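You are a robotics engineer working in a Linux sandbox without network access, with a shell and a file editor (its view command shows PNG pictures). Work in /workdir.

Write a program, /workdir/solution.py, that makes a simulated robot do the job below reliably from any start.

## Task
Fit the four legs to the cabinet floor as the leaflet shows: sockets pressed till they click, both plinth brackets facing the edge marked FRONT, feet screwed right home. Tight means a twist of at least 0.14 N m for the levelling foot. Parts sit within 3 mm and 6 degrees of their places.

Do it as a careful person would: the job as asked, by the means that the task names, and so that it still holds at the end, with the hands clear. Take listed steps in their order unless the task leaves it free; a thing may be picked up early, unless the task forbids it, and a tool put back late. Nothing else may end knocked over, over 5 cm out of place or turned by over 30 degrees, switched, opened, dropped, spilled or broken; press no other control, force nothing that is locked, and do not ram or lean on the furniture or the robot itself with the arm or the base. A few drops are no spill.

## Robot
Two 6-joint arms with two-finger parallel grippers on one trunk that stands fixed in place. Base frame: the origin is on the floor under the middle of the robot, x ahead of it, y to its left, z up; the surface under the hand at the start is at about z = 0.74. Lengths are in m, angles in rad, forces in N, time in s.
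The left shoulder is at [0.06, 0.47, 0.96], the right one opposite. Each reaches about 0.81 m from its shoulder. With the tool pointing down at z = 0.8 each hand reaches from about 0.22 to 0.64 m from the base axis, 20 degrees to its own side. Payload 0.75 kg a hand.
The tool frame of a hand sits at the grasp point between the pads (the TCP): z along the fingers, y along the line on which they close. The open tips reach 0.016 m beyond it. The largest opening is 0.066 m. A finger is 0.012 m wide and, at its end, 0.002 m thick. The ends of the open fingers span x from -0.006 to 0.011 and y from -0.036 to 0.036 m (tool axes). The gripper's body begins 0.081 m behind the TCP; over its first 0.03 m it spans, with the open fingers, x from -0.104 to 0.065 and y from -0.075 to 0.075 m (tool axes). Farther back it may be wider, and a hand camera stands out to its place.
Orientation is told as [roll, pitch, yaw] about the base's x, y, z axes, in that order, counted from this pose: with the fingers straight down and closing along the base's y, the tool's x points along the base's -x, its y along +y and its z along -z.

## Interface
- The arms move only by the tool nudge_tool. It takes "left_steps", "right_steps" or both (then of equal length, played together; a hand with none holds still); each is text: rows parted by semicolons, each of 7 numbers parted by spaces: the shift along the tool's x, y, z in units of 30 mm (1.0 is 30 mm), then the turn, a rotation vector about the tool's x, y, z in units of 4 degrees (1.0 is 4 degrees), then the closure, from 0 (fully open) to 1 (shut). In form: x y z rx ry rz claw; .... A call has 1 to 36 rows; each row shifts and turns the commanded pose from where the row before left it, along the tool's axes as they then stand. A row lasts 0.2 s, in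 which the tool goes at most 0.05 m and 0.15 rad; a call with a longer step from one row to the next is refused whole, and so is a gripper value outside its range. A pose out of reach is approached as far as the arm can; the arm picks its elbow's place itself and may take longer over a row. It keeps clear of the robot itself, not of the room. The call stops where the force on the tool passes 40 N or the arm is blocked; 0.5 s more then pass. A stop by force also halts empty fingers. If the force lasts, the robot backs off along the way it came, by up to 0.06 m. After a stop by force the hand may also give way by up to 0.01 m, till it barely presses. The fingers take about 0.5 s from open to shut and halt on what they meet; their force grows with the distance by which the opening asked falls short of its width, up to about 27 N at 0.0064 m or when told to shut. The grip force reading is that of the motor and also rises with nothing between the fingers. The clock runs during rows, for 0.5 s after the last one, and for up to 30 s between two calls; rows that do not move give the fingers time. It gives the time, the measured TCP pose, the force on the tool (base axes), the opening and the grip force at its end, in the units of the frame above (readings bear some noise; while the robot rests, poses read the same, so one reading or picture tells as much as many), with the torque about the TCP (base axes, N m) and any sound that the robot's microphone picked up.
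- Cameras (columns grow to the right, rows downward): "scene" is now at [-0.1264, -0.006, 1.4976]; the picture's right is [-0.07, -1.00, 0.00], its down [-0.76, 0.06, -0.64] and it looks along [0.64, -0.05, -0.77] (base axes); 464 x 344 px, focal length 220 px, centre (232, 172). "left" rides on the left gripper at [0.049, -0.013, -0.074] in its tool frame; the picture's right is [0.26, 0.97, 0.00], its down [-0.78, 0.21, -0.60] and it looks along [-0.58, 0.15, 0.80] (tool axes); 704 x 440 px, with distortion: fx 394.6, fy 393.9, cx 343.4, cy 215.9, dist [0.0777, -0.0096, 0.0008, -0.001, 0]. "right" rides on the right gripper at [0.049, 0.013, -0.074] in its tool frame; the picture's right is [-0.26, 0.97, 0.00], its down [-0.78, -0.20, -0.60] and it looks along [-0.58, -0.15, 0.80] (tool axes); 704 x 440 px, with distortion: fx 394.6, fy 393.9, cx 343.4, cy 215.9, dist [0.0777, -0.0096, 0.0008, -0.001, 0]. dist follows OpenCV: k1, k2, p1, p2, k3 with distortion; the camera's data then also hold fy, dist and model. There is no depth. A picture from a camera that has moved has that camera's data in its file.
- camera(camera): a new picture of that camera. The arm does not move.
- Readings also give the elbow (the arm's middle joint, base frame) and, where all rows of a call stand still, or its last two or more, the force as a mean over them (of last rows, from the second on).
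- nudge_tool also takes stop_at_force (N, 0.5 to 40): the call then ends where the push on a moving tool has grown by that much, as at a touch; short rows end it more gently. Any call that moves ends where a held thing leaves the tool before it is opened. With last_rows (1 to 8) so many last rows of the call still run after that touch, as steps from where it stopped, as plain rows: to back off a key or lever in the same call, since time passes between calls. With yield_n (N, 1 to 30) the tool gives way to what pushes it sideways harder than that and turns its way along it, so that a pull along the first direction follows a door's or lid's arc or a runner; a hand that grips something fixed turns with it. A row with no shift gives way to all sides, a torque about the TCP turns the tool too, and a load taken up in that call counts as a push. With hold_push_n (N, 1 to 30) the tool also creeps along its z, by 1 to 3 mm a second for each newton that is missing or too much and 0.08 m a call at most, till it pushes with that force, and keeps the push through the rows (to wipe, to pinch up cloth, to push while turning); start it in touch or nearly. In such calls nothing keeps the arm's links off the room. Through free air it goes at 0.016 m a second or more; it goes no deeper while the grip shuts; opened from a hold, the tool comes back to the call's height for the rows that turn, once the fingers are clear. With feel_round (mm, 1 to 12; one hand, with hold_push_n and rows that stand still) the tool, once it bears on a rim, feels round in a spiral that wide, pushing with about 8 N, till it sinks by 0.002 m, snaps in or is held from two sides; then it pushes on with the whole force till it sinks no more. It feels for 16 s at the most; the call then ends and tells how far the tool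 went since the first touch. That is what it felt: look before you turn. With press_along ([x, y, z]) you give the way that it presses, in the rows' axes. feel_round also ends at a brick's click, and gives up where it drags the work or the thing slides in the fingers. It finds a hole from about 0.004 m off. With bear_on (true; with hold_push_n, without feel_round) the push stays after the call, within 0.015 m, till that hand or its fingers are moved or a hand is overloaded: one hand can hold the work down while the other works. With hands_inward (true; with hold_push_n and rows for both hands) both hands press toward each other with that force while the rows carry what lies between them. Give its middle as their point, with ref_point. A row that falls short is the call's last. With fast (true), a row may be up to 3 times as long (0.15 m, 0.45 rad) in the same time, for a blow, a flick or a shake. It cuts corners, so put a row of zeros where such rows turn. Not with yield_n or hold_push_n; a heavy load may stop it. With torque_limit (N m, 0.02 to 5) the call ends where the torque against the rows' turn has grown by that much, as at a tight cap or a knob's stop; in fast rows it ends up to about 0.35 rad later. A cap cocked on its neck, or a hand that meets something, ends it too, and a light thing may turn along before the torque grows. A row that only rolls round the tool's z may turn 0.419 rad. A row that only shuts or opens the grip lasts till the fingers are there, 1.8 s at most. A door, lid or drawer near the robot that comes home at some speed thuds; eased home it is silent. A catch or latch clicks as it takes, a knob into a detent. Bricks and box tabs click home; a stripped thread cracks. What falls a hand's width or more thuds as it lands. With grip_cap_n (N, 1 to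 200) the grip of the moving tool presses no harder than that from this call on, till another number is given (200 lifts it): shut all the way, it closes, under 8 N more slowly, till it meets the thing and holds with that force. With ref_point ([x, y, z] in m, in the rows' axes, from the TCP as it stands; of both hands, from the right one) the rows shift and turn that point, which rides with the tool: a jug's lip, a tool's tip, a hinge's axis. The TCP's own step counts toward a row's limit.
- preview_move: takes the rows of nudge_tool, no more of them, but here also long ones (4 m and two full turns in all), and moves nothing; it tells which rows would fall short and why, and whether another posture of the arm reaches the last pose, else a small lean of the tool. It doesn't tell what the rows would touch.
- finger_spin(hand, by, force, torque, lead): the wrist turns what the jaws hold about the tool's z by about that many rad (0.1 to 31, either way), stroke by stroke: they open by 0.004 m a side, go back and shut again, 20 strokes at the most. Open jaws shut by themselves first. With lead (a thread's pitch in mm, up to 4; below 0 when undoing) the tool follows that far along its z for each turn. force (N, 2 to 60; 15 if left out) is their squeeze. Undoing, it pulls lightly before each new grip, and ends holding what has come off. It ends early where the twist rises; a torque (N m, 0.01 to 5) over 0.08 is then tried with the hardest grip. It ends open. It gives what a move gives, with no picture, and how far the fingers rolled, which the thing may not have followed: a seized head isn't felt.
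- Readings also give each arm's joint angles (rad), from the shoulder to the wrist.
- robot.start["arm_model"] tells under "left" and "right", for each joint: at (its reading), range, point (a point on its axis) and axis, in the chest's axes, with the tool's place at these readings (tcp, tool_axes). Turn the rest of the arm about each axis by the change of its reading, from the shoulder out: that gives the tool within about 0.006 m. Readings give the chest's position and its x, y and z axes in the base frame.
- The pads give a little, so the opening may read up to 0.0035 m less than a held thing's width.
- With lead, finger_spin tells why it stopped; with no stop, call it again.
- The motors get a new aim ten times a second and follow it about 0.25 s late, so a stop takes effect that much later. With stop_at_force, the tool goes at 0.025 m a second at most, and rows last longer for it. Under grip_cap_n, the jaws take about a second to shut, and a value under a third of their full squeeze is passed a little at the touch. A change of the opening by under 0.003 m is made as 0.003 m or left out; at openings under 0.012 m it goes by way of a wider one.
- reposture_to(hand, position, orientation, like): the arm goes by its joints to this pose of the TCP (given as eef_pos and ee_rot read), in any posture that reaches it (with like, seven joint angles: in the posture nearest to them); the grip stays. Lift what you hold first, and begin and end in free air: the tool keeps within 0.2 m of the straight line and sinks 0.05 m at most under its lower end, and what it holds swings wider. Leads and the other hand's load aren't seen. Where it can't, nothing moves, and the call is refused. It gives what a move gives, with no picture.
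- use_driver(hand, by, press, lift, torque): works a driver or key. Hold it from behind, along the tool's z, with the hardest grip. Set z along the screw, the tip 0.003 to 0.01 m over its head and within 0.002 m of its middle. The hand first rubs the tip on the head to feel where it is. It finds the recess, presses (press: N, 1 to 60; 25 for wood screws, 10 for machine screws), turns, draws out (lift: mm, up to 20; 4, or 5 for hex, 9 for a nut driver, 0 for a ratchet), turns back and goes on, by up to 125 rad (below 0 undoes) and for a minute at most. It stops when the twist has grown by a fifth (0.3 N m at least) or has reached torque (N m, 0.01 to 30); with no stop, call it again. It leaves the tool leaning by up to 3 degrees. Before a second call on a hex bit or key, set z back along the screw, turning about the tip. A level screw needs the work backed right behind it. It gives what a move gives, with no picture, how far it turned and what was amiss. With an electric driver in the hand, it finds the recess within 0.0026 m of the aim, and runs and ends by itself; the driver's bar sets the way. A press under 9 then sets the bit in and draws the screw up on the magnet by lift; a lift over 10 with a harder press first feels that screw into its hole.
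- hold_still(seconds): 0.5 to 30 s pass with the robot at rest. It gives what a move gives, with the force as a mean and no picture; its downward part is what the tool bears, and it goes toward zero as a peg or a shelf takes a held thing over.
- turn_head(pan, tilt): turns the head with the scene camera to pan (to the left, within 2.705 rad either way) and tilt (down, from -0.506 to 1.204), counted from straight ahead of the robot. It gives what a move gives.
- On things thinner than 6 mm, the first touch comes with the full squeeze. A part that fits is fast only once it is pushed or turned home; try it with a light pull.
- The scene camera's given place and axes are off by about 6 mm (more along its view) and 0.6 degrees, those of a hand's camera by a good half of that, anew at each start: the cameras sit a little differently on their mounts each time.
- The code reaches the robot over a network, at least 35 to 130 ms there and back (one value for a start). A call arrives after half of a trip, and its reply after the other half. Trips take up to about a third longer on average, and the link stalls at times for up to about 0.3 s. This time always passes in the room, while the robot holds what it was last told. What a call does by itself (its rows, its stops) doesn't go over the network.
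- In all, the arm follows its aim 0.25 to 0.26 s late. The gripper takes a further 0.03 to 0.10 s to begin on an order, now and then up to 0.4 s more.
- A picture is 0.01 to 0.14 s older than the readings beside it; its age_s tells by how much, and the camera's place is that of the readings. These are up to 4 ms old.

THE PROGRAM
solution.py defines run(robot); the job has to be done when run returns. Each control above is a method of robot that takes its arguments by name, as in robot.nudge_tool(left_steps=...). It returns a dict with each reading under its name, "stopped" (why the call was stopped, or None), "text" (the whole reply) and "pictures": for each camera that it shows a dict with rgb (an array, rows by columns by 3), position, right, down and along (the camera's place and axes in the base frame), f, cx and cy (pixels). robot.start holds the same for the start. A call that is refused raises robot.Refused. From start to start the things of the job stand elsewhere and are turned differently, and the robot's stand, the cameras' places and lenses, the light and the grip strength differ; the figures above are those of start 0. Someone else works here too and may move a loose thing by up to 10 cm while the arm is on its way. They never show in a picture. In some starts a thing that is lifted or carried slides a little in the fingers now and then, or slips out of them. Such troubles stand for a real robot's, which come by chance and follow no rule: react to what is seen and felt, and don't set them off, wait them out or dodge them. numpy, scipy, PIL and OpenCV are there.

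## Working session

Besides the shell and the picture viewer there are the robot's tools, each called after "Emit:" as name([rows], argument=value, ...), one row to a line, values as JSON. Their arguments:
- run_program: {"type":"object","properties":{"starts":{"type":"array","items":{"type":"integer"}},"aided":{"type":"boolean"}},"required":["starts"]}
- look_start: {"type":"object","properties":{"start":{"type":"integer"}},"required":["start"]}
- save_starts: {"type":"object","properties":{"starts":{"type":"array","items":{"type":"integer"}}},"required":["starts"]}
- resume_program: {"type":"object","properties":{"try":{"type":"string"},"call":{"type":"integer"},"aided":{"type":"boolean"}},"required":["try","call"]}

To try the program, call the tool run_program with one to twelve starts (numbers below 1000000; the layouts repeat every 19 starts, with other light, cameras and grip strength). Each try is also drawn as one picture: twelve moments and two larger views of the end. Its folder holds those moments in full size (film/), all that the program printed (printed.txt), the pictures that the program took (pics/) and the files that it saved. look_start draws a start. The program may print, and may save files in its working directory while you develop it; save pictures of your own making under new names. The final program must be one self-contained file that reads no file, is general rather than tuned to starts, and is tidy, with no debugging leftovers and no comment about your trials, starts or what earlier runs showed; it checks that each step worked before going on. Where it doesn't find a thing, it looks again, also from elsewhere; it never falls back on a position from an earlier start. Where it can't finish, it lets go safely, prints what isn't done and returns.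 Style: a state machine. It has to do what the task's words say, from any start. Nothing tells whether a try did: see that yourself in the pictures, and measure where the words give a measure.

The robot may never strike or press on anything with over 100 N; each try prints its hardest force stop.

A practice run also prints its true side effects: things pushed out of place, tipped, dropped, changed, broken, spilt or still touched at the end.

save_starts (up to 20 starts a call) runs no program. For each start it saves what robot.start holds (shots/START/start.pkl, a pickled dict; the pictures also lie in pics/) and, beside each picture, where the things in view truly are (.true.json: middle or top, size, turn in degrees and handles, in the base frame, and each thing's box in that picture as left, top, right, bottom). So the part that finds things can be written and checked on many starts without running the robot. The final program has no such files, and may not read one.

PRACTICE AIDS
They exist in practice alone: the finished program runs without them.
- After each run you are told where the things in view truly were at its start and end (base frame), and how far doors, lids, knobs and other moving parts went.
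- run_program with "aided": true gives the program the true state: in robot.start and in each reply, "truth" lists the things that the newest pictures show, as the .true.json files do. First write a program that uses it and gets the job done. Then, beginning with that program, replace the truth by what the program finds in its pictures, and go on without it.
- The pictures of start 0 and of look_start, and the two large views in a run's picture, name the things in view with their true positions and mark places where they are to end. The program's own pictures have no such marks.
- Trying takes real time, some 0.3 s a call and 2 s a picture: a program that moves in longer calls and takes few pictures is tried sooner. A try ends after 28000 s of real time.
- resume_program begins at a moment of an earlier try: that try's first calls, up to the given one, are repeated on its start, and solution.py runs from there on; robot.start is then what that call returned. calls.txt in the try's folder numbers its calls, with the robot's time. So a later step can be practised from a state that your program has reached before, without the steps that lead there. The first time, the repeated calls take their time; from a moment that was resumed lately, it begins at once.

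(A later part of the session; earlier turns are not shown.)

```bash
cd /workdir && cat src/45_survey.py src/50_kinds.py src/55_planner.py src/60_bench.py
```

```text
# ----------------------------------------------------------------------------
# Calibration of both arms on the cabinet floor, whose place is tracked with them
# ----------------------------------------------------------------------------

class Survey:
    """Least squares over the sightings of the floor. The unknowns are the errors of
    both arms, then the floor's x, y, z and yaw."""

    def __init__(self, arms, floor):
        self.arms = arms
        self.state = np.r_[np.zeros(2 * len(ERROR_SIGMA)), floor[:3, 3], yaw_of(floor)]
        self.covariance = np.diag(np.r_[ERROR_SIGMA, ERROR_SIGMA, 0, 0, 0.01, 0] ** 2)
        self.loosen(15, 3)

    @property
    def floor(self):
        return upright(*self.state[-4:])

    def loosen(self, shift, turn, expected=None):
        """Allows for the floor having moved by about so many mm and degrees, from the expected pose if one is given."""
        if expected is not None:
            self.state[[-4, -3, -1]] = *expected[:2, 3], yaw_of(expected)
        self.covariance[[-4, -3, -1], [-4, -3, -1]] += np.square([shift / 1e3, shift / 1e3, turn * DEG])
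        self.prior, self.stiffness, self.sightings = self.state.copy(), np.linalg.inv(self.covariance), []

    def slopes(self, arm, angles):
        """The floor's expected pose in the camera's frame, and its twist for each unknown."""
        tool, rates = arm.error_slopes(angles)
        floor, own = self.floor, self.arms.index(arm) * len(ERROR_SIGMA) + np.arange(len(ERROR_SIGMA))
        table = np.zeros((6, len(self.state)))
        table[:3, own] = -rates[:3] - np.cross(rates[3:].T, floor[:3, 3] - tool[:3, 3]).T
        table[3:, own] = -rates[3:]
        table[[0, 1, 2, 5], [-4, -3, -2, -1]] = 1
        return inverse(tool @ arm.mount) @ floor, np.kron(np.eye(2), floor[:3, :3].T) @ table

    def sight(self, arm, picture):
        """Looks for the floor in the arm's newest picture and learns from it."""
        pose, table = self.slopes(arm, arm.angles)
        doubt = table @ self.covariance @ table.T
        unsure = np.trace(doubt[:3, :3]) > 1e-4
        fit = locate(picture, FLOOR, pose, 2 * doubt + doubt_of(spread(1, 1, 0.3, 0.3)), 8000 if unsure else 500)
        log("sight", arm.side, round(fit.match, 2), int(fit.support), f6(gap(inverse(pose) @ inverse(arm.mount), inverse(fit.pose) @ inverse(arm.mount))))  #dbg
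        shot(picture, "floor", [(FLOOR, fit.pose)])  #dbg
        if fit.match < (0.6 if unsure else 0.75) or fit.support < 35:
            return False
        at_tool = transport(inverse(fit.pose) @ inverse(arm.mount))
        noise = at_tool @ np.diag(spread(0.5, 0.5, 0.12, 0.12) ** 2) @ at_tool.T
        weight = np.linalg.inv(np.linalg.inv(fit.information + np.eye(6)) + noise)
        self.sightings.append((arm, arm.angles, fit.pose, weight))
        for robust in (False, False, True):
            self.update(robust)
        picture.pose = arm.pose @ arm.mount
        return True

    def update(self, robust):
        normal, pull = self.stiffness.copy(), self.stiffness @ (self.prior - self.state)
        for arm, angles, seen, weight in self.sightings:
            pose, table = self.slopes(arm, angles)
            miss = gap(pose, seen)
            trust = 1 / (1 + miss @ weight @ miss / 15) if robust else 1.0
            normal += trust * table.T @ weight @ table
            pull += trust * table.T @ weight @ miss
        self.covariance = np.linalg.inv(normal)
        self.state = self.state + self.covariance @ pull
        self.arms[0].errors, self.arms[1].errors = self.state[:-4].reshape(2, -1)
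# ----------------------------------------------------------------------------
# The kinds of part, and the ways to hold them
# ----------------------------------------------------------------------------

PAD = np.array([0.0033, 0, 0.008])
FINGERTIP = np.array([-0.0014, 0, 0.016])
THREAD_PITCH, THREAD_LENGTH = 0.003, 0.0117


class Kind:
    """seat is how high the part's frame stands over the floor once it is put in, lead how
    far it slides to get there, and pushes are the forces that are tried on it in turn.
    It is held at grip_height, from the given turns, and tilted by at most fit_tilt when put in."""

    def __init__(self, name, shape, legs, symmetry, seat, lead, pushes, width, grip_height, turns, fit_tilt,
                 yaw_doubt=0, racked=None):
        self.name, self.shape, self.legs, self.symmetry = name, shape, legs, symmetry
        self.seat, self.lead, self.pushes = seat, lead, pushes
        self.width, self.fit_tilt, self.yaw_doubt, self.racked = width, fit_tilt * DEG, yaw_doubt * DEG, racked
        self.corners = np.vstack(shape.corners)
        self.bulk = Shape(shape.colour)
        self.bulk.hull(self.corners)
        self.centre = np.array([0, 0, grip_height])
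        self.round = symmetry > 2
        tilts = np.array([0, 8, 15, 22, 29, 36, 43, 50]) * DEG
        self.grips = np.array([tool_at(self.centre, turn * DEG, tilt) @ frame(-PAD) for turn in turns for tilt in tilts])
        self.awkward = np.repeat(list(turns.values()), len(tilts))
        self.rests = [self.resting(np.eye(4))]

    def resting(self, pose):
        """The pose lifted or lowered till the part touches the level z = 0."""
        return raised(pose, -moved(pose, self.corners)[:, 2].min())

    def misfit(self, grips):
        """What it costs to put the part in with these grips."""
        tilt = np.arccos(np.clip(-grips[..., 2, 2], -1, 1))
        firm = grips[..., 2, :] @ (*PAD, 1) < self.corners[:, 2].max() + 0.002
        return np.where(firm & (tilt < self.fit_tilt), 2 * (tilt / self.fit_tilt) ** 2, np.inf)


LEGS = [(-1, 1), (-1, -1), (1, 1), (1, -1)]
FRONT_LEGS = LEGS[:2]
ALL_ROUND = dict.fromkeys(range(0, 360, 15), 0.0)
SOCKET = Kind("socket", socket_shape(), LEGS, symmetry=2, seat=0.0, lead=PEG_LENGTH, pushes=(12, 22, 30, 35, 45),
              width=0.040, grip_height=0.021, turns={0: 0.0, 180: 0.0, 90: 0.2, 270: 0.2}, fit_tilt=18, yaw_doubt=1.5)
TUBE = Kind("tube", tube_shape(), LEGS, symmetry=4, seat=SOCKET_TOP, lead=TENON_LENGTH, pushes=(12, 22, 30),
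            width=0.032, grip_height=0.040, turns=ALL_ROUND, fit_tilt=18, yaw_doubt=7, racked=0.030)
BRACKET = Kind("bracket", bracket_shape(), FRONT_LEGS, symmetry=1, seat=SOCKET_TOP + FLANGE_TOP,
               lead=TUBE_TOP - FLANGE_TOP, pushes=(3, 10), width=0.042, grip_height=0.011,
               turns={side + off: (off / 25) ** 2 for side in (0, 180) for off in range(-33, 34, 11)}, fit_tilt=26)
FOOT = Kind("foot", foot_shape(), LEGS, symmetry=12, seat=SOCKET_TOP + TUBE_TOP + THREAD_LENGTH,
            lead=STEM_LENGTH - THREAD_LENGTH, pushes=(2, 6), width=0.052, grip_height=0.008, turns=ALL_ROUND,
            fit_tilt=26, racked=0.034)
KINDS = [SOCKET, TUBE, BRACKET, FOOT]


def on_leg(leg, height, yaw=0.0):
    """A pose on a leg's axis, in the floor's frame."""
    return upright(leg[0] * LEG_X, leg[1] * LEG_Y, height, yaw)


class Part:
    """A part on the bench. merit tells how well it was seen; once it is fitted it has a
    leg and a place in the floor's frame, and stands proud of that until it is fast."""

    def __init__(self, kind, pose, racked=False, merit=0.0):
        self.kind, self.pose, self.racked, self.merit = kind, pose, racked, merit
        self.leg = self.place = None
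        self.proud, self.fast = 0.0, False

    @property
    def middle(self):
        return moved(self.pose, self.kind.centre)
# ----------------------------------------------------------------------------
# Choosing grips and ways that the arms can reach without touching anything
# ----------------------------------------------------------------------------

def hand_points():
    """Points on the open hand, with some room to spare round all but the fingertips."""
    points = []
    for share in (0, 0.15, 0.35, 0.6, 1.0):
        xs = np.array([-0.0014, 0.0035, 0.0083]) + share * np.array([-0.021, 0, 0.013])
        ys = FULL_OPENING / 2 + np.array([0, 0.002]) + share * np.array([0.005, 0.024])
        points += [(x, w * y, 0.016 - 0.051 * share) for x in xs for y in ys for w in (1, -1)]
    points += [(x, y, -0.075) for x in np.linspace(-0.108, 0.069, 7) for y in np.linspace(-0.08, 0.08, 6)]
    points += [(x, y, -0.111) for x in (-0.11, 0.071) for y in np.linspace(-0.08, 0.08, 6)]
    points += [(x, y, z) for x, z in ((0.035, -0.056), (0.072, -0.066)) for y in (-0.035, 0, 0.035)]
    points += [(x, y, z) for z in (-0.16, -0.22) for x, y in ring_points(0.06, np.arange(8) * np.pi / 4)]
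    return np.array(points)


HAND = hand_points()


class Terrain:
    """The height of everything on the table, on a grid, with each thing widened by a margin."""
    CELL, CORNER, SIZE = 0.004, np.array([0.0, -0.8]), np.array([280, 400])
    DECK_EDGE, DECK_TOP = 0.175, 0.84

    def __init__(self, table, things, margin):
        heights = np.full(self.SIZE, table, np.float32)
        heights[:round(self.DECK_EDGE / self.CELL)] = self.DECK_TOP
        solids = [moved(pose, corners) for shape, pose in things for corners in shape.corners]
        for corners in sorted(solids, key=lambda corners: corners[:, 2].max()):
            outline = cv2.convexHull(np.ascontiguousarray(self.cells(corners)[:, ::-1]))
            cv2.fillConvexPoly(heights, outline, max(corners[:, 2].max(), table))
        width = 2 * round(margin / self.CELL) + 1
        self.heights = cv2.dilate(heights, cv2.getStructuringElement(cv2.MORPH_ELLIPSE, (width, width)))

    def cells(self, points):
        return np.clip(np.rint((points[..., :2] - self.CORNER) / self.CELL), 0, self.SIZE - 1).astype(np.int32)

    def clearance(self, poses, points):
        """For each pose, how high the lowest of its points stands over what is under it."""
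        placed = points @ poses[..., :3, :3].swapaxes(-1, -2) + poses[..., None, :3, 3]
        cells = self.cells(placed)
        return (placed[..., 2] - self.heights[cells[..., 0], cells[..., 1]]).min(-1)


def effort(arm, tools, terrain):
    """What it costs the arm to work with its tool at each of these poses; endless where it cannot."""
    wrist = arm.wrist(tools)
    stretch = np.linalg.norm(wrist + 0.015 * UP, axis=-1) / arm.span
    outward = unit(wrist * (1, 1, 0))
    rise, fold = np.arcsin(unit(wrist)[..., 2]), np.arccos(np.minimum(stretch, 1))
    slope, shoulder_room = rise - fold, rise + fold - arm.lowest_rise
    under = outward * np.sin(slope)[..., None] - UP * np.cos(slope)[..., None]
    across = np.cross(UP, outward)
    bend, sway = np.sum(tools[..., :3, 2] * under, -1), np.sum(tools[..., :3, 2] * across, -1)
    roll = np.arctan2(-np.sum(tools[..., :3, 1] * outward, -1), np.sum(tools[..., :3, 1] * across, -1))
    lean = np.arccos(np.clip(-tools[..., 2, 2], -1, 1))
    cost = (np.maximum(stretch - 0.88, 0) / 0.06) ** 2 + (lean / (20 * DEG)) ** 2 + 0.5 * (roll / (90 * DEG)) ** 2
    cost += (np.maximum(0.5 - bend, 0) / 0.2) ** 2 + (np.maximum(0.11 - shoulder_room, 0) / 0.03) ** 2
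    fine = (stretch < 0.972) & (stretch > 0.35) & (shoulder_room > 0) & (bend > 0.12 + 0.2 * np.abs(sway)) & (np.abs(roll) < 125 * DEG)
    fine[fine] = terrain.clearance(tools[fine], HAND) > 0
    return np.where(fine, cost, np.inf)


class Routes:
    """The cheapest ways for a part into one of the open seats, if need be by way of
    setting it down on the floor and taking it anew, with another grip or hand."""
    STOPS = [(-0.10, 0), (-0.10, 0.035), (-0.10, -0.035), (-0.065, 0), (-0.03, 0)]
    REGRASP = 4.0

    def __init__(self, arms, terrain, kind, floor, legs):
        self.kind, self.terrain, self.floor = kind, terrain, floor
        turns = np.arange(kind.symmetry) * 2 * np.pi / kind.symmetry
        self.legs = [leg for leg in legs for _ in turns]
        homes = [floor @ on_leg(leg, kind.seat, turn) for leg in legs for turn in turns]
        stops = np.array([floor @ upright(x, y, 0, yaw * DEG) @ rest for rest in kind.rests
                          for x, y in self.STOPS for yaw in range(0, 360, 15)])
        self.places = np.concatenate([homes, stops[terrain.clearance(stops, kind.corners) > -0.001]])
        self.home = np.arange(len(self.places)) < len(homes)
        self.to_go = np.where(self.home, 0.0, np.inf)
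        efforts = {arm: effort(arm, self.places[:, None] @ kind.grips, terrain) for arm in arms}
        for _ in range(1 + len(kind.rests)):
            ahead = self.to_go[:, None] + np.where(self.home[:, None], kind.misfit(kind.grips), 0)
            self.onward = {arm: (efforts[arm] + ahead).min(0) + kind.awkward for arm in arms}
            taken = np.min([(efforts[arm] + self.onward[arm]).min(1) for arm in arms], 0)
            self.to_go = np.where(self.home, 0.0, taken + self.REGRASP)

    def take(self, pose, terrain):
        """The cost, arm and grip of the best way to take the part from where it lies."""
        costs = {arm: effort(arm, pose @ self.kind.grips, terrain) + onward for arm, onward in self.onward.items()}
        arm = min(costs, key=lambda arm: costs[arm].min())
        return costs[arm].min(), arm, self.kind.grips[costs[arm].argmin()]

    def put(self, arm, grip):
        """For the part as it is held: the cost of its best place, that place on the floor, and its leg if it is a seat."""
        costs = effort(arm, self.places @ grip, self.terrain) + np.where(self.home, self.kind.misfit(grip), self.to_go)
        best = costs.argmin()
        return costs[best], inverse(self.floor) @ self.places[best], self.legs[best] if self.home[best] else None


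def way_over(arm, target, terrain, points, lowest):
    """Poses that lead up, across and down to the target with the points of the tool clear of everything."""
    start, turning = arm.pose, arm.posture(target) - arm.angles
    count = int(max(apart(start, target) / 0.038, np.linalg.norm(turning[3:]) / 0.2)) + 1
    path = np.array([frame(start[:3, 3] + share * (target[:3, 3] - start[:3, 3]),
                           arm.true_chain(arm.angles + share * turning)[0][:3, :3]) for share in np.linspace(0, 1, count + 1)])
    height = max((path[:, 2, 3] - terrain.clearance(path, points)).max() + 0.018, lowest)
    path = [arm.within_reach(raised(pose, max(height - pose[2, 3], 0))) for pose in path]
    return path[:1] + path + path[-1:] + [target]
# ----------------------------------------------------------------------------
# What is known of the bench
# ----------------------------------------------------------------------------

TABLE_HEIGHT = 0.74


def find_in_scene(picture, shape, rest, spots, yaws, least):
    """The level pose at which a large shape best fits the head camera's picture, or None."""
    doubt = doubt_of(spread(10, 6, 1, 3))
    fits = [locate(picture, shape, inverse(picture.pose) @ pose, doubt, 300, 1)
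            for pose in detect(picture, shape, rest, spots, yaws * DEG, 0.05, 4)]
    best = max(fits, key=lambda fit: fit.support, default=None)
    log("scene", [round(fit.match, 2) for fit in fits], best and xyz(picture.pose @ best.pose))  #dbg
    return levelled(picture.pose @ best.pose, rest[2, 3]) if best and best.match > least else None


def find_floor(picture):
    top = TABLE_HEIGHT + FLOOR_THICK
    labels = picture.spots(picture.shows("blue"), top, 0.012)
    return find_in_scene(picture, FLOOR, frame((-np.mean(LABEL_X), 0, top)), labels, np.arange(-90, 90, 5), 0.5)


def find_leaflet(picture):
    spots = np.mgrid[0.55:0.92:0.015, -0.3:0.3:0.015].reshape(2, -1).T
    return find_in_scene(picture, LEAFLET, frame((0, 0, TABLE_HEIGHT)), spots, np.arange(-24, 25, 4), 0.6)


def find_table_edge(picture, floor):
    """How far ahead the table begins: where the picture darkens most, all the way across, before the floor."""
    xs = np.arange(0.18, floor[0, 3] - FLOOR_HALF[0], 0.002)
    points = np.stack(np.meshgrid(xs, np.arange(-0.5, 0.5, 0.01), TABLE_HEIGHT), -1)[:, :, 0]
    shades = cv2.remap(picture.channel("black")[0], np.float32(picture.project(points)), None, cv2.INTER_LINEAR)
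    return xs[2 + np.median(shades[:, 4:] - shades[:, :-4], 0).argmax()]


class Bench:
    """The floor, the parts that are not in a hand, and what else stands on the table."""

    def __init__(self, survey, leaflet, edge):
        self.survey, self.edge = survey, edge
        self.fixtures = [] if leaflet is None else [(LEAFLET, leaflet)]
        self.known, self.pockets = [], []

    @property
    def floor(self):
        return self.survey.floor

    @property
    def table(self):
        return self.floor[2, 3] - FLOOR_THICK

    @property
    def parts(self):
        return [self.placed(part) for part in self.known]

    def placed(self, part):
        """The part, with its pose brought up to date if it rides on the floor."""
        if part.leg:
            part.pose = self.floor @ raised(part.place, part.proud)
        return part

    def fit_in(self, part, leg, yaw=0.0):
        """Notes that a part has been put into its seat; a foot has its thread still to go."""
        part.leg, part.racked, part.proud = leg, False, THREAD_LENGTH * (part.kind is FOOT)
        part.place = on_leg(leg, part.kind.seat - part.proud, yaw)
        self.known.append(self.placed(part))

    def loose(self, kind=None):
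        return [part for part in self.parts if not part.leg and kind in (None, part.kind)]

    def fitted(self, kind, leg):
        return next((part for part in self.parts if part.kind is kind and part.leg == leg), None)

    def missing(self):
        return [kind for kind in KINDS if sum(part.kind is kind for part in self.known) < len(kind.legs)]

    def forget(self, point, radius):
        """Drops what was known of the loose things round a point."""
        self.known = [part for part in self.parts if part.leg or np.linalg.norm((part.middle - point)[:2]) > radius]

    def pocket(self, part):
        return POCKET, levelled(part.pose, self.table)

    def terrain(self, margin=0.006, without=(), floor=True):
        parts = [part for part in self.parts if floor or not part.leg]
        things = [(part.kind.shape, part.pose) for part in parts if part not in without]
        things += [self.pocket(part) for part in parts if part.racked] + self.pockets + self.fixtures
        return Terrain(self.table, things + [(FLOOR, self.floor)] * floor, margin)

    def on_floor(self, spots):
        return np.all(np.abs(moved(inverse(self.floor), np.c_[spots, np.zeros(len(spots))])[:, :2]) < FLOOR_HALF, 1)

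    def screened(self, picture, target=None):
        """The picture with screens for the parts that may hide the target, or the floor."""
        view, screened = inverse(picture.pose), copy.copy(picture)
        near = [part for part in self.parts if part is not target
                and np.linalg.norm(part.middle - (target.middle if target else self.floor[:3, 3])) < (0.12 if target else 0.35)]
        screened.screens = picture.screens + [(part.kind.bulk, view @ part.pose, 0.0 if target else 0.002) for part in near]
        if target and target.racked:
            screened.screens.append((POCKET, view @ self.pocket(target)[1], 0.0))
        return screened

    def sight_floor(self, arm, picture):
        found = self.survey.sight(arm, self.screened(picture))
        picture.pose = arm.pose @ arm.mount
        return found

    def blur(self, picture, point):
        """How poorly a picture would tell where a point of the floor lies, in mm."""
        pose = inverse(picture.pose) @ self.floor
        outline = Outline(self.screened(picture), FLOOR, pose)
        slopes = (pose_slopes(picture, pose, outline.points, outline.normals)[1] @ transport(frame(point)))[:, [0, 1, 5]]
        doubt = np.linalg.inv(slopes.T @ slopes / 36 ** 2 + 1e3 * np.eye(3))
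        return 1e3 * np.sqrt(np.diag(doubt) @ (1, 1, 0.05 ** 2)) + max(70 - len(slopes), 0) / 2

    def examine(self, picture, part, shift, turn, height=0.7, count=1500):
        """Fits a part near where it is expected, within about so many mm and degrees."""
        level = transport(frame(rotation=part.pose[:3, :3].T))
        upright_round = part.kind.round and lean_of(part.pose) < 10 * DEG
        turn = 0.1 if upright_round and (part.kind is FOOT or part.racked or part.leg) else turn
        doubt = level @ doubt_of(spread(shift, height, 0.4, turn)) @ level.T
        fit = locate(self.screened(picture, part), part.kind.shape, inverse(picture.pose) @ part.pose, doubt, count, 1 + (count > 500))
        fit.seen = picture.pose @ fit.pose
        return fit

    def confirm(self, picture, part, shift=8, turn=6, count=1500):
        """Looks for a loose part where it is expected, and corrects its place."""
        fit = self.examine(picture, part, shift, turn, count=count)
        log("confirm", part.kind.name, round(fit.match, 2), int(fit.support), f6(gap(part.pose, fit.seen)))  #dbg
        if count > 500: shot(picture, part.kind.name, [(part.kind.shape, fit.pose)])  #dbg
        if fit.match < 0.55 or fit.support < 50:
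            return False
        part.pose = slid(part.pose, fit.seen)
        return True

    def square_rack(self, parts):
        """The tubes' square ends are hidden in the rack, but they are turned like its rows."""
        ways = [complex(*(a.pose - b.pose)[:2, 3]) for a in parts for b in parts if a is not b and a.kind is b.kind]
        if ways:
            yaw = np.angle(sum(way ** 4 / abs(way) ** 2 for way in ways)) / 4
            for part in self.loose():
                if part.racked:
                    turn = wrap(yaw - yaw_of(part.pose), np.pi / 2)
                    part.pose = part.pose @ upright(yaw=turn)
            log("rack yaw", round(yaw / DEG, 1), len(ways))  #dbg

    def candidates(self, picture, kind, toppled):
        """Parts of a kind that may be in the picture, in the rack or resting on the table or the floor."""
        mask = picture.shows(kind.shape.colour)
        rests = [(rest, level) for rest in (kind.rests if toppled else kind.rests[:1]) for level in (0, FLOOR_THICK)]
        if kind.racked:
            rests = [(frame((0, 0, kind.racked)), None)] + rests * toppled
        for rest, level in rests:
            rest = raised(rest, self.table + (level or 0))
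            middle = moved(rest, kind.centre)
            spots = picture.spots(mask, middle[2], 0.004, 0.55)
            spots = spots[self.on_floor(spots) == bool(level)]
            turns = kind.symmetry if abs(rest[2, 2]) > 0.99 else 1
            yaws = [0.0] if kind.round and turns > 1 else np.arange(0, 360 / turns, 10) * DEG
            for pose in detect(picture, kind.shape, shifted(rest, middle * (-1, -1, 0)), spots, yaws, 0.025, len(kind.legs) + 2):
                yield Part(kind, pose, level is None)

    def take_stock(self, picture, toppled=False):
        """Adds the parts that the picture shows, where no better seen one is known."""
        for kind in self.missing():
            for part in self.candidates(picture, kind, toppled):
                rivals = [other for other in self.parts if np.linalg.norm((other.middle - part.middle)[:2]) < 0.035]
                if any(other.leg or other.merit > 0.8 for other in rivals):
                    continue
                known, self.known = self.known, [other for other in self.known if other not in rivals]
                fit = self.examine(picture, part, 3, 6, count=150)
                part.pose, part.merit = slid(part.pose, fit.seen), fit.match * min(fit.support / 100, 1)
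                found = fit.match > 0.68 and part.merit > max([0.55] + [other.merit for other in rivals])
                self.known = self.known + [part] if found else known
                if found: log("stock", kind.name, part.racked, round(fit.match, 2), int(fit.support), xyz(part.pose))  #dbg
        self.square_rack([part for part in self.loose() if part.racked])
        shot(picture, "stock", [(part.kind.shape, inverse(picture.pose) @ part.pose) for part in self.parts])  #dbg
        keep("stock", (plain(picture), self.floor, picture.screens[0][1]))  #dbg

    def work_place(self, arms):
        """Where the floor has to lie for all legs to be in easy reach and over the table, without being drawn into anything."""
        floor, terrain = self.floor, self.terrain(margin=0.008, floor=False)
        rim = raised(np.eye(4), 0.002 - FLOOR_THICK)
        rim = moved(rim, np.vstack(FLOOR.points[:4]))
        options = np.mgrid[0.38:0.47:0.01, -0.08:0.081:0.01, -15:16:3].reshape(3, -1).T
        places = np.array([upright(x, y, floor[2, 3], yaw * DEG) for x, y, yaw in options])
        stretch = np.max([np.min([np.linalg.norm(arm.wrist(places @ on_leg(leg, FOOT.seat + 0.02) @ tool_at((0, 0, 0))), axis=1)
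                                  / arm.span for arm in arms], 0) for leg in LEGS], 0)
        blocked = sum(terrain.clearance(floor + share * (places - floor), rim) < 0 for share in np.linspace(0.2, 1, 5))
        way = np.linalg.norm((places - floor)[:, :2, 3], axis=1) + 0.1 * np.abs(options[:, 2] * DEG - yaw_of(floor))
        overhang = self.edge - np.min([(places @ on_leg(leg, 0))[:, 0, 3] for leg in FRONT_LEGS], 0)
        best = np.argmin(100 * np.maximum(stretch - 0.935, 0) + 3 * blocked + 10 * way + 60 * np.maximum(overhang, 0))
        log("work place", options[best], round(stretch[best], 3), blocked[best], round(overhang[best], 3))  #dbg
        return places[best]
```

```bash
cd /workdir && sed -n 1,300p src/70_job.py
```

```text
# ----------------------------------------------------------------------------
# The job, as a state machine: each state is a method that returns the next one
# ----------------------------------------------------------------------------

# Hand poses for the left arm, mirrored for the right: x, y, z, yaw, tilt.
FLOOR_VIEWS = [(-0.20, 0.11, 0.20, -10, 0), (-0.15, 0.10, 0.13, -35, 0), (-0.12, 0.13, 0.10, -10, 18),
               (-0.15, 0.04, 0.10, 25, 0), (-0.05, 0.14, 0.12, -65, 10)]
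STOCK_VIEWS = [(0.27, 0.21, 0.96, 0, 0), (0.27, 0.36, 0.96, 0, 0), (0.45, 0.35, 0.96, 0, 0), (0.45, 0.21, 0.96, 0, 0)]
PARKED = (0.28, 0.36, 0.98, 0, 0)
# The search for a seat: radius in mm, share of the doubt in the part's yaw, push in N.
CIRCLES = [(2, 0, 4), (3.5, 0, 5), (3.5, 0, 7), (5, 0.5, 7), (5, -0.5, 7), (6.5, 1, 7), (6.5, -1, 7)]
EMPTY_HEIGHT = 0.865
STROKE, LIGHT_SQUEEZE, TIGHT = 4.1, 8, 0.25
MOST_SETBACKS = 30


def view_for(arm, view, origin=(0, 0, 0)):
    x, y, z, yaw, tilt = view
    return arm.within_reach(tool_at(np.add(origin, (x, arm.sign * y, z)), arm.sign * yaw * DEG, tilt * DEG), 0.95)


def view_of(arm, spot, yaw):
    """A pose from which the hand's camera has a spot of the table in the middle of its picture."""
    view = tool_at((0, 0, 0.95), yaw - arm.sign * 15 * DEG)
    middle = arm.sited(arm.lens, view).on_plane(arm.lens.centre, TABLE_HEIGHT)[0]
    view = shifted(view, (*(spot[:2] - middle[:2]), 0))
    return arm.within_reach(shifted(view, (max(0.19 - view[0, 3], 0), 0, 0)), 0.95)


class Dropped(Exception):
    """The part has left the fingers."""


class Stuck(Exception):
    """The job cannot go on."""


class Job:
    """arm is the arm at work and part what it works on. While that is held, grip is the tool's
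    pose in the part's frame, place its goal on the floor, and leg that goal's leg, if it is a seat."""

    def __init__(self, robot):
        self.robot = robot
        self.arms = [Arm(robot, "left"), Arm(robot, "right")]
        self.bench = self.origin = None
        self.arm = self.part = self.grip = self.place = self.leg = None
        self.holding = self.drawn = False
        self.trouble, self.last_held = [], None
        self.setbacks = 0

    def run(self):
        state = self.survey
        state = getattr(self, "first", state)  #dbg
        try:
            while state:
                log("== STATE", state.__name__, self.part and self.part.kind.name, self.arm and self.arm.side, self.leg)  #dbg
                if getattr(self.robot, "truth", None): log("truth", [(t["name"][-6:], *t["centre"], t["yaw"] + 90, t["tilt"]) for t in self.robot.truth if self.part and self.part.kind.name in t["name"]])  #dbg
                self.checkpoint(state)  #dbg
                try:
                    state = state()
                except Dropped:
                    state = self.recover
        except (Stuck, self.robot.Refused) as reason:
            print("Stopping:", reason)
            log(traceback.format_exc())  #dbg
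        self.withdraw()
        self.report()

    def checkpoint(self, state):  #dbg
        robot, self.robot = self.robot, None  #dbg
        for arm in self.arms: arm.robot = None  #dbg
        if state.__name__ in ("choose", "recover"): keep("job", (state.__name__, snapshot(self)))  #dbg
        self.robot = robot  #dbg
        for arm in self.arms: arm.robot = robot  #dbg

    def setback(self, what):
        print("Setback:", what)
        log("SETBACK", what)  #dbg
        self.setbacks += 1
        if self.setbacks > MOST_SETBACKS:
            raise Stuck("too many setbacks")

    # States

    def survey(self):
        """Finds the floor with the head camera, then calibrates each arm on it."""
        for arm in self.arms:
            arm.move(view_for(arm, PARKED))
        picture, floor = self.overview()
        self.bench = Bench(Survey(self.arms, floor), find_leaflet(picture), find_table_edge(picture, floor))
        for arm in self.arms:
            mounted, seen = False, 0
            for view in FLOOR_VIEWS:
                arm.move(view_for(arm, view, self.bench.floor[:3, 3]))
                mounted = mounted or arm.find_mount()
                seen += self.bench.sight_floor(arm, arm.look())
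            self.park(arm)
            if not mounted or seen < len(FLOOR_VIEWS) - 1:
                self.setback("the %s hand's camera did not find the floor or its fingers" % arm.side)
                return self.survey
        self.origin = self.bench.floor
        return self.take_stock

    def take_stock(self):
        """Finds the parts where they are laid out."""
        for arm in self.arms:
            for view in STOCK_VIEWS:
                if self.bench.missing():
                    self.travel(arm, view_for(arm, view))
                    self.bench.take_stock(arm.look())
        return self.search if self.bench.missing() else self.choose

    def search(self):
        """Looks for missing parts however they lie: first where the trouble was, then all over the table."""
        bench = self.bench
        for kind in bench.missing():
            for leg in self.open_legs(kind):
                part = Part(kind, bench.floor @ on_leg(leg, kind.seat))
                if any(np.linalg.norm((part.middle - spot)[:2]) < 0.05 for spot in self.trouble):
                    bench.fit_in(part, leg)
                    if self.side_view(part) is None:
                        bench.known.remove(part)
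        spots = np.mgrid[bench.edge + 0.05:0.82:0.14, -0.56:0.57:0.14].reshape(2, -1).T
        spots = sorted(spots, key=lambda spot: min((np.linalg.norm(spot - near[:2]) for near in self.trouble), default=0))
        for spot, yaw in [(spot, yaw) for yaw in (0, 40, -40) for spot in self.trouble] + [(spot, 0) for spot in spots]:
            if not bench.missing():
                return self.choose
            arm = self.arms[int(spot[1] < 0)]
            self.travel(arm, view_of(arm, spot, yaw * DEG))
            bench.take_stock(arm.look(), toppled=True)
        if bench.missing():
            raise Stuck("not found: " + ", ".join(kind.name for kind in bench.missing()))
        return self.choose

    def choose(self):
        """Takes the steps in the leaflet's order, each with the part, hand and grip that come easiest."""
        bench = self.bench
        self.part = next((part for part in bench.parts if part.leg and not part.fast), None)
        if self.part:
            return self.screw_in if self.part.kind is FOOT else self.press_home
        if not self.drawn and all(bench.fitted(SOCKET, leg) for leg in FRONT_LEGS):
            return self.draw_floor
        kind = next((kind for kind in KINDS if self.open_legs(kind)), None)
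        if kind is None:
            return self.return_floor
        if not bench.loose(kind):
            return self.search
        routes = self.routes(kind, [part for part in bench.loose(kind) if bench.on_floor([part.middle[:2]])[0]])
        ways = [(*routes.take(part.pose, bench.terrain(without=[part])), part) for part in bench.loose(kind)]
        cost, self.arm, self.grip, self.part = min(ways, key=lambda way: way[0] + 15 * apart(way[3].pose, bench.floor))
        log("chosen", kind.name, self.arm.side, round(cost, 1), xyz(self.part.pose), "tilt", round(np.arccos(-self.grip[2, 2]) / DEG))  #dbg
        if cost == np.inf:
            raise Stuck("no way to take a " + kind.name)
        return self.pick

    def pick(self):
        """Finds the part again from just above it, takes it and lifts it clear."""
        arm, part, bench = self.arm, self.part, self.bench
        for _ in range(3):
            expected = part.pose
            self.travel(arm, self.viewpoint(part, self.grip))
            picture = arm.look()
            if not bench.confirm(picture, part):
                return self.lose(part, "a %s is not where it was" % part.kind.name)
            if apart(expected, part.pose) < 0.01:
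                break
        if part.racked:
            others = [other for other in bench.loose() if other.racked and other is not part and apart(other.pose, part.pose) < 0.2]
            bench.square_rack([part] + [other for other in others if bench.confirm(picture, other, count=400)])
        if effort(arm, part.pose @ self.grip[None], bench.terrain(without=[part]))[0] == np.inf:
            self.setback("a %s needs another grip" % part.kind.name)
            return self.choose
        if not self.close_on(arm, part, self.grip):
            return self.lose(part, "the fingers did not get hold of a " + part.kind.name)
        self.grip = nudged(self.grip, gap(part.pose @ self.grip, arm.pose) * (1, 0, 1, 0, 1, 0))
        bench.known.remove(part)
        bench.pockets += [bench.pocket(part)] if part.racked else []
        self.holding, self.place, self.last_held = True, None, part.middle
        arm.move(raised(arm.pose, 0.012 + part.racked * STEM_LENGTH), speed=0.06)
        self.check_hold()
        self.measure_grip(arm.look())
        return self.carry

    def carry(self):
        """Brings the part over its next place, and from there measures both it and the floor."""
        arm, kind, bench = self.arm, self.part.kind, self.bench
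        for _ in range(5):
            if self.place is None or not self.feasible():
                cost, self.place, self.leg = self.routes(kind).put(arm, self.grip)
                log("place", round(cost, 1), self.leg, xyz(self.place))  #dbg
                if cost == np.inf:
                    self.setback("a %s cannot be put anywhere as it is held" % kind.name)
                    self.place, self.leg = inverse(bench.floor) @ self.part.pose, None
                    return self.set_down
            self.travel(arm, self.lookout(self.above_place(), self.place))
            picture, floor = arm.look(), bench.floor
            self.measure_grip(picture)
            if self.track_floor(arm, self.past_part(picture)) and apart(floor, bench.floor) < 0.01 and self.feasible():
                self.travel(arm, self.above_place())
                return self.insert if self.leg else self.set_down
        raise Stuck("the place for a %s could not be measured" % kind.name)

    def set_down(self):
        """Stands the part down, for the other hand or for another grip."""
        arm, part = self.arm, self.part
        target = self.bench.floor @ self.place @ self.grip
        if apart(arm.pose, target) > 0.04:
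            self.travel(arm, raised(target, 0.02 + part.racked * STEM_LENGTH))
        arm.line_up(target, inverse(self.grip)[:3, 3], (0.010, 0.006, 0.003, 0.003), 0.0025)
        self.check_hold()
        arm.press(raised(target, -0.004))
        log("down", f6(gap(self.bench.floor @ self.place, arm.pose @ inverse(self.grip))), arm.force)  #dbg
        pose = slid(self.bench.floor @ self.place, arm.pose @ inverse(self.grip))
        self.bench.known.append(Part(part.kind, pose, part.racked and pose[2, 3] < part.pose[2, 3] + 0.004, 1.0))
        self.let_go(arm)
        return self.choose

    def insert(self):
        """Works the part into its seat and presses it home."""
        arm, part, kind = self.arm, self.part, self.part.kind
        seat, clicks = self.bench.floor @ self.place, arm.clicks
        if not self.seek(raised(seat, kind.lead)):
            self.setback("a %s did not enter its seat" % kind.name)
            arm.follow(raised(seat, kind.lead + 0.02) @ self.grip, speed=0.05)
            return self.carry
        target = slid(seat, arm.pose @ inverse(self.grip)) @ self.grip
        arm.follow(target, speed=0.04)
        home = self.bear_down(kind, target, clicks)
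        self.bench.fit_in(part, self.leg, yaw_of(self.place))
        self.let_go(arm)
        part.fast = home and kind is not FOOT
        return self.screw_in if kind is FOOT else self.inspect

    def inspect(self):
        """Looks whether the part that was worked on is all the way down in its seat."""
        part = self.part
        if self.side_view(part) is None:
            return self.lose(part, "a %s is not in its seat" % part.kind.name)
        part.fast = part.fast and part.proud < 0.003
        if not part.fast:
            self.setback("a %s is not right home" % part.kind.name)
        return self.choose

    def press_home(self):
        """Takes a part that is not yet home anew, and presses it again."""
        part = self.part
        if self.take_hold(part):
            part.fast = self.bear_down(part.kind, self.bench.floor @ part.place @ self.grip, self.arm.clicks)
            part.proud = 0.0
            self.let_go(self.arm)
        return self.inspect

    def draw_floor(self):
        """Draws the floor nearer by its front sockets, with both hands."""
        bench = self.bench
        for arm, leg in zip(self.arms, FRONT_LEGS):
            if not self.take_hold(bench.fitted(SOCKET, leg), arm):
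                raise Stuck("a front socket could not be taken hold of")
        floor, goal = bench.floor, bench.work_place(self.arms)
        holds = {arm: inverse(floor) @ arm.pose for arm in self.arms}
        count = int((apart(floor, goal) + 0.2 * abs(yaw_of(goal) - yaw_of(floor))) / 0.007) + 2
        for arm in self.arms:
            arm.anchor()
        move_together({arm: [raised(blend(floor, goal, (k + 1) / count) @ hold, -0.002) for k in range(count)]
                       for arm, hold in holds.items()})
        reached = blend(*(arm.pose @ inverse(hold) for arm, hold in holds.items()), 0.5)
        log("drawn", xyz(goal), xyz(reached))  #dbg
        bench.survey.loosen(5, 2, reached)
        for arm in self.arms:
            self.let_go(arm)
        self.drawn = apart(reached, goal) < 0.015
        if not self.drawn:
            self.setback("the floor did not come along")
        return self.choose

    def screw_in(self):
        """Runs a foot down nearly all of its thread, in long strokes with a light grip."""
        foot = self.part
        if not self.take_hold(foot, squeeze=LIGHT_SQUEEZE):
            return self.inspect
        arm, start = self.arm, self.grip @ upright(yaw=-STROKE / 2)
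        room = STROKE / 2
        while True:
            turn = np.clip((foot.proud - 0.001) / THREAD_PITCH * 2 * np.pi, 0, room)
            free = arm.roll(turn, torque_limit=0.15)
            foot.proud -= turn * THREAD_PITCH / (2 * np.pi)
            log("stroke", round(turn, 2), free, f6(gap(self.bench.placed(foot).pose @ start, arm.pose)))  #dbg
            arm.grip(FULL_OPENING)
            if not free or foot.proud < 0.0012:
                return self.tighten
            arm.centre_on(self.bench.placed(foot).pose @ start)
            arm.grip(0, LIGHT_SQUEEZE)
            room = STROKE

    def tighten(self):
        """Turns the foot on, with the hand centred anew each time, till it has twice withstood the torque."""
        foot, arm, stops = self.part, self.arm, 0
        for _ in range(8):
            arm.centre_on(raised(self.bench.floor @ foot.place @ self.grip, 0.002))
            reply = arm.read(self.robot.finger_spin(hand=arm.side, by=2, force=15, torque=TIGHT, lead=1e3 * THREAD_PITCH))
```

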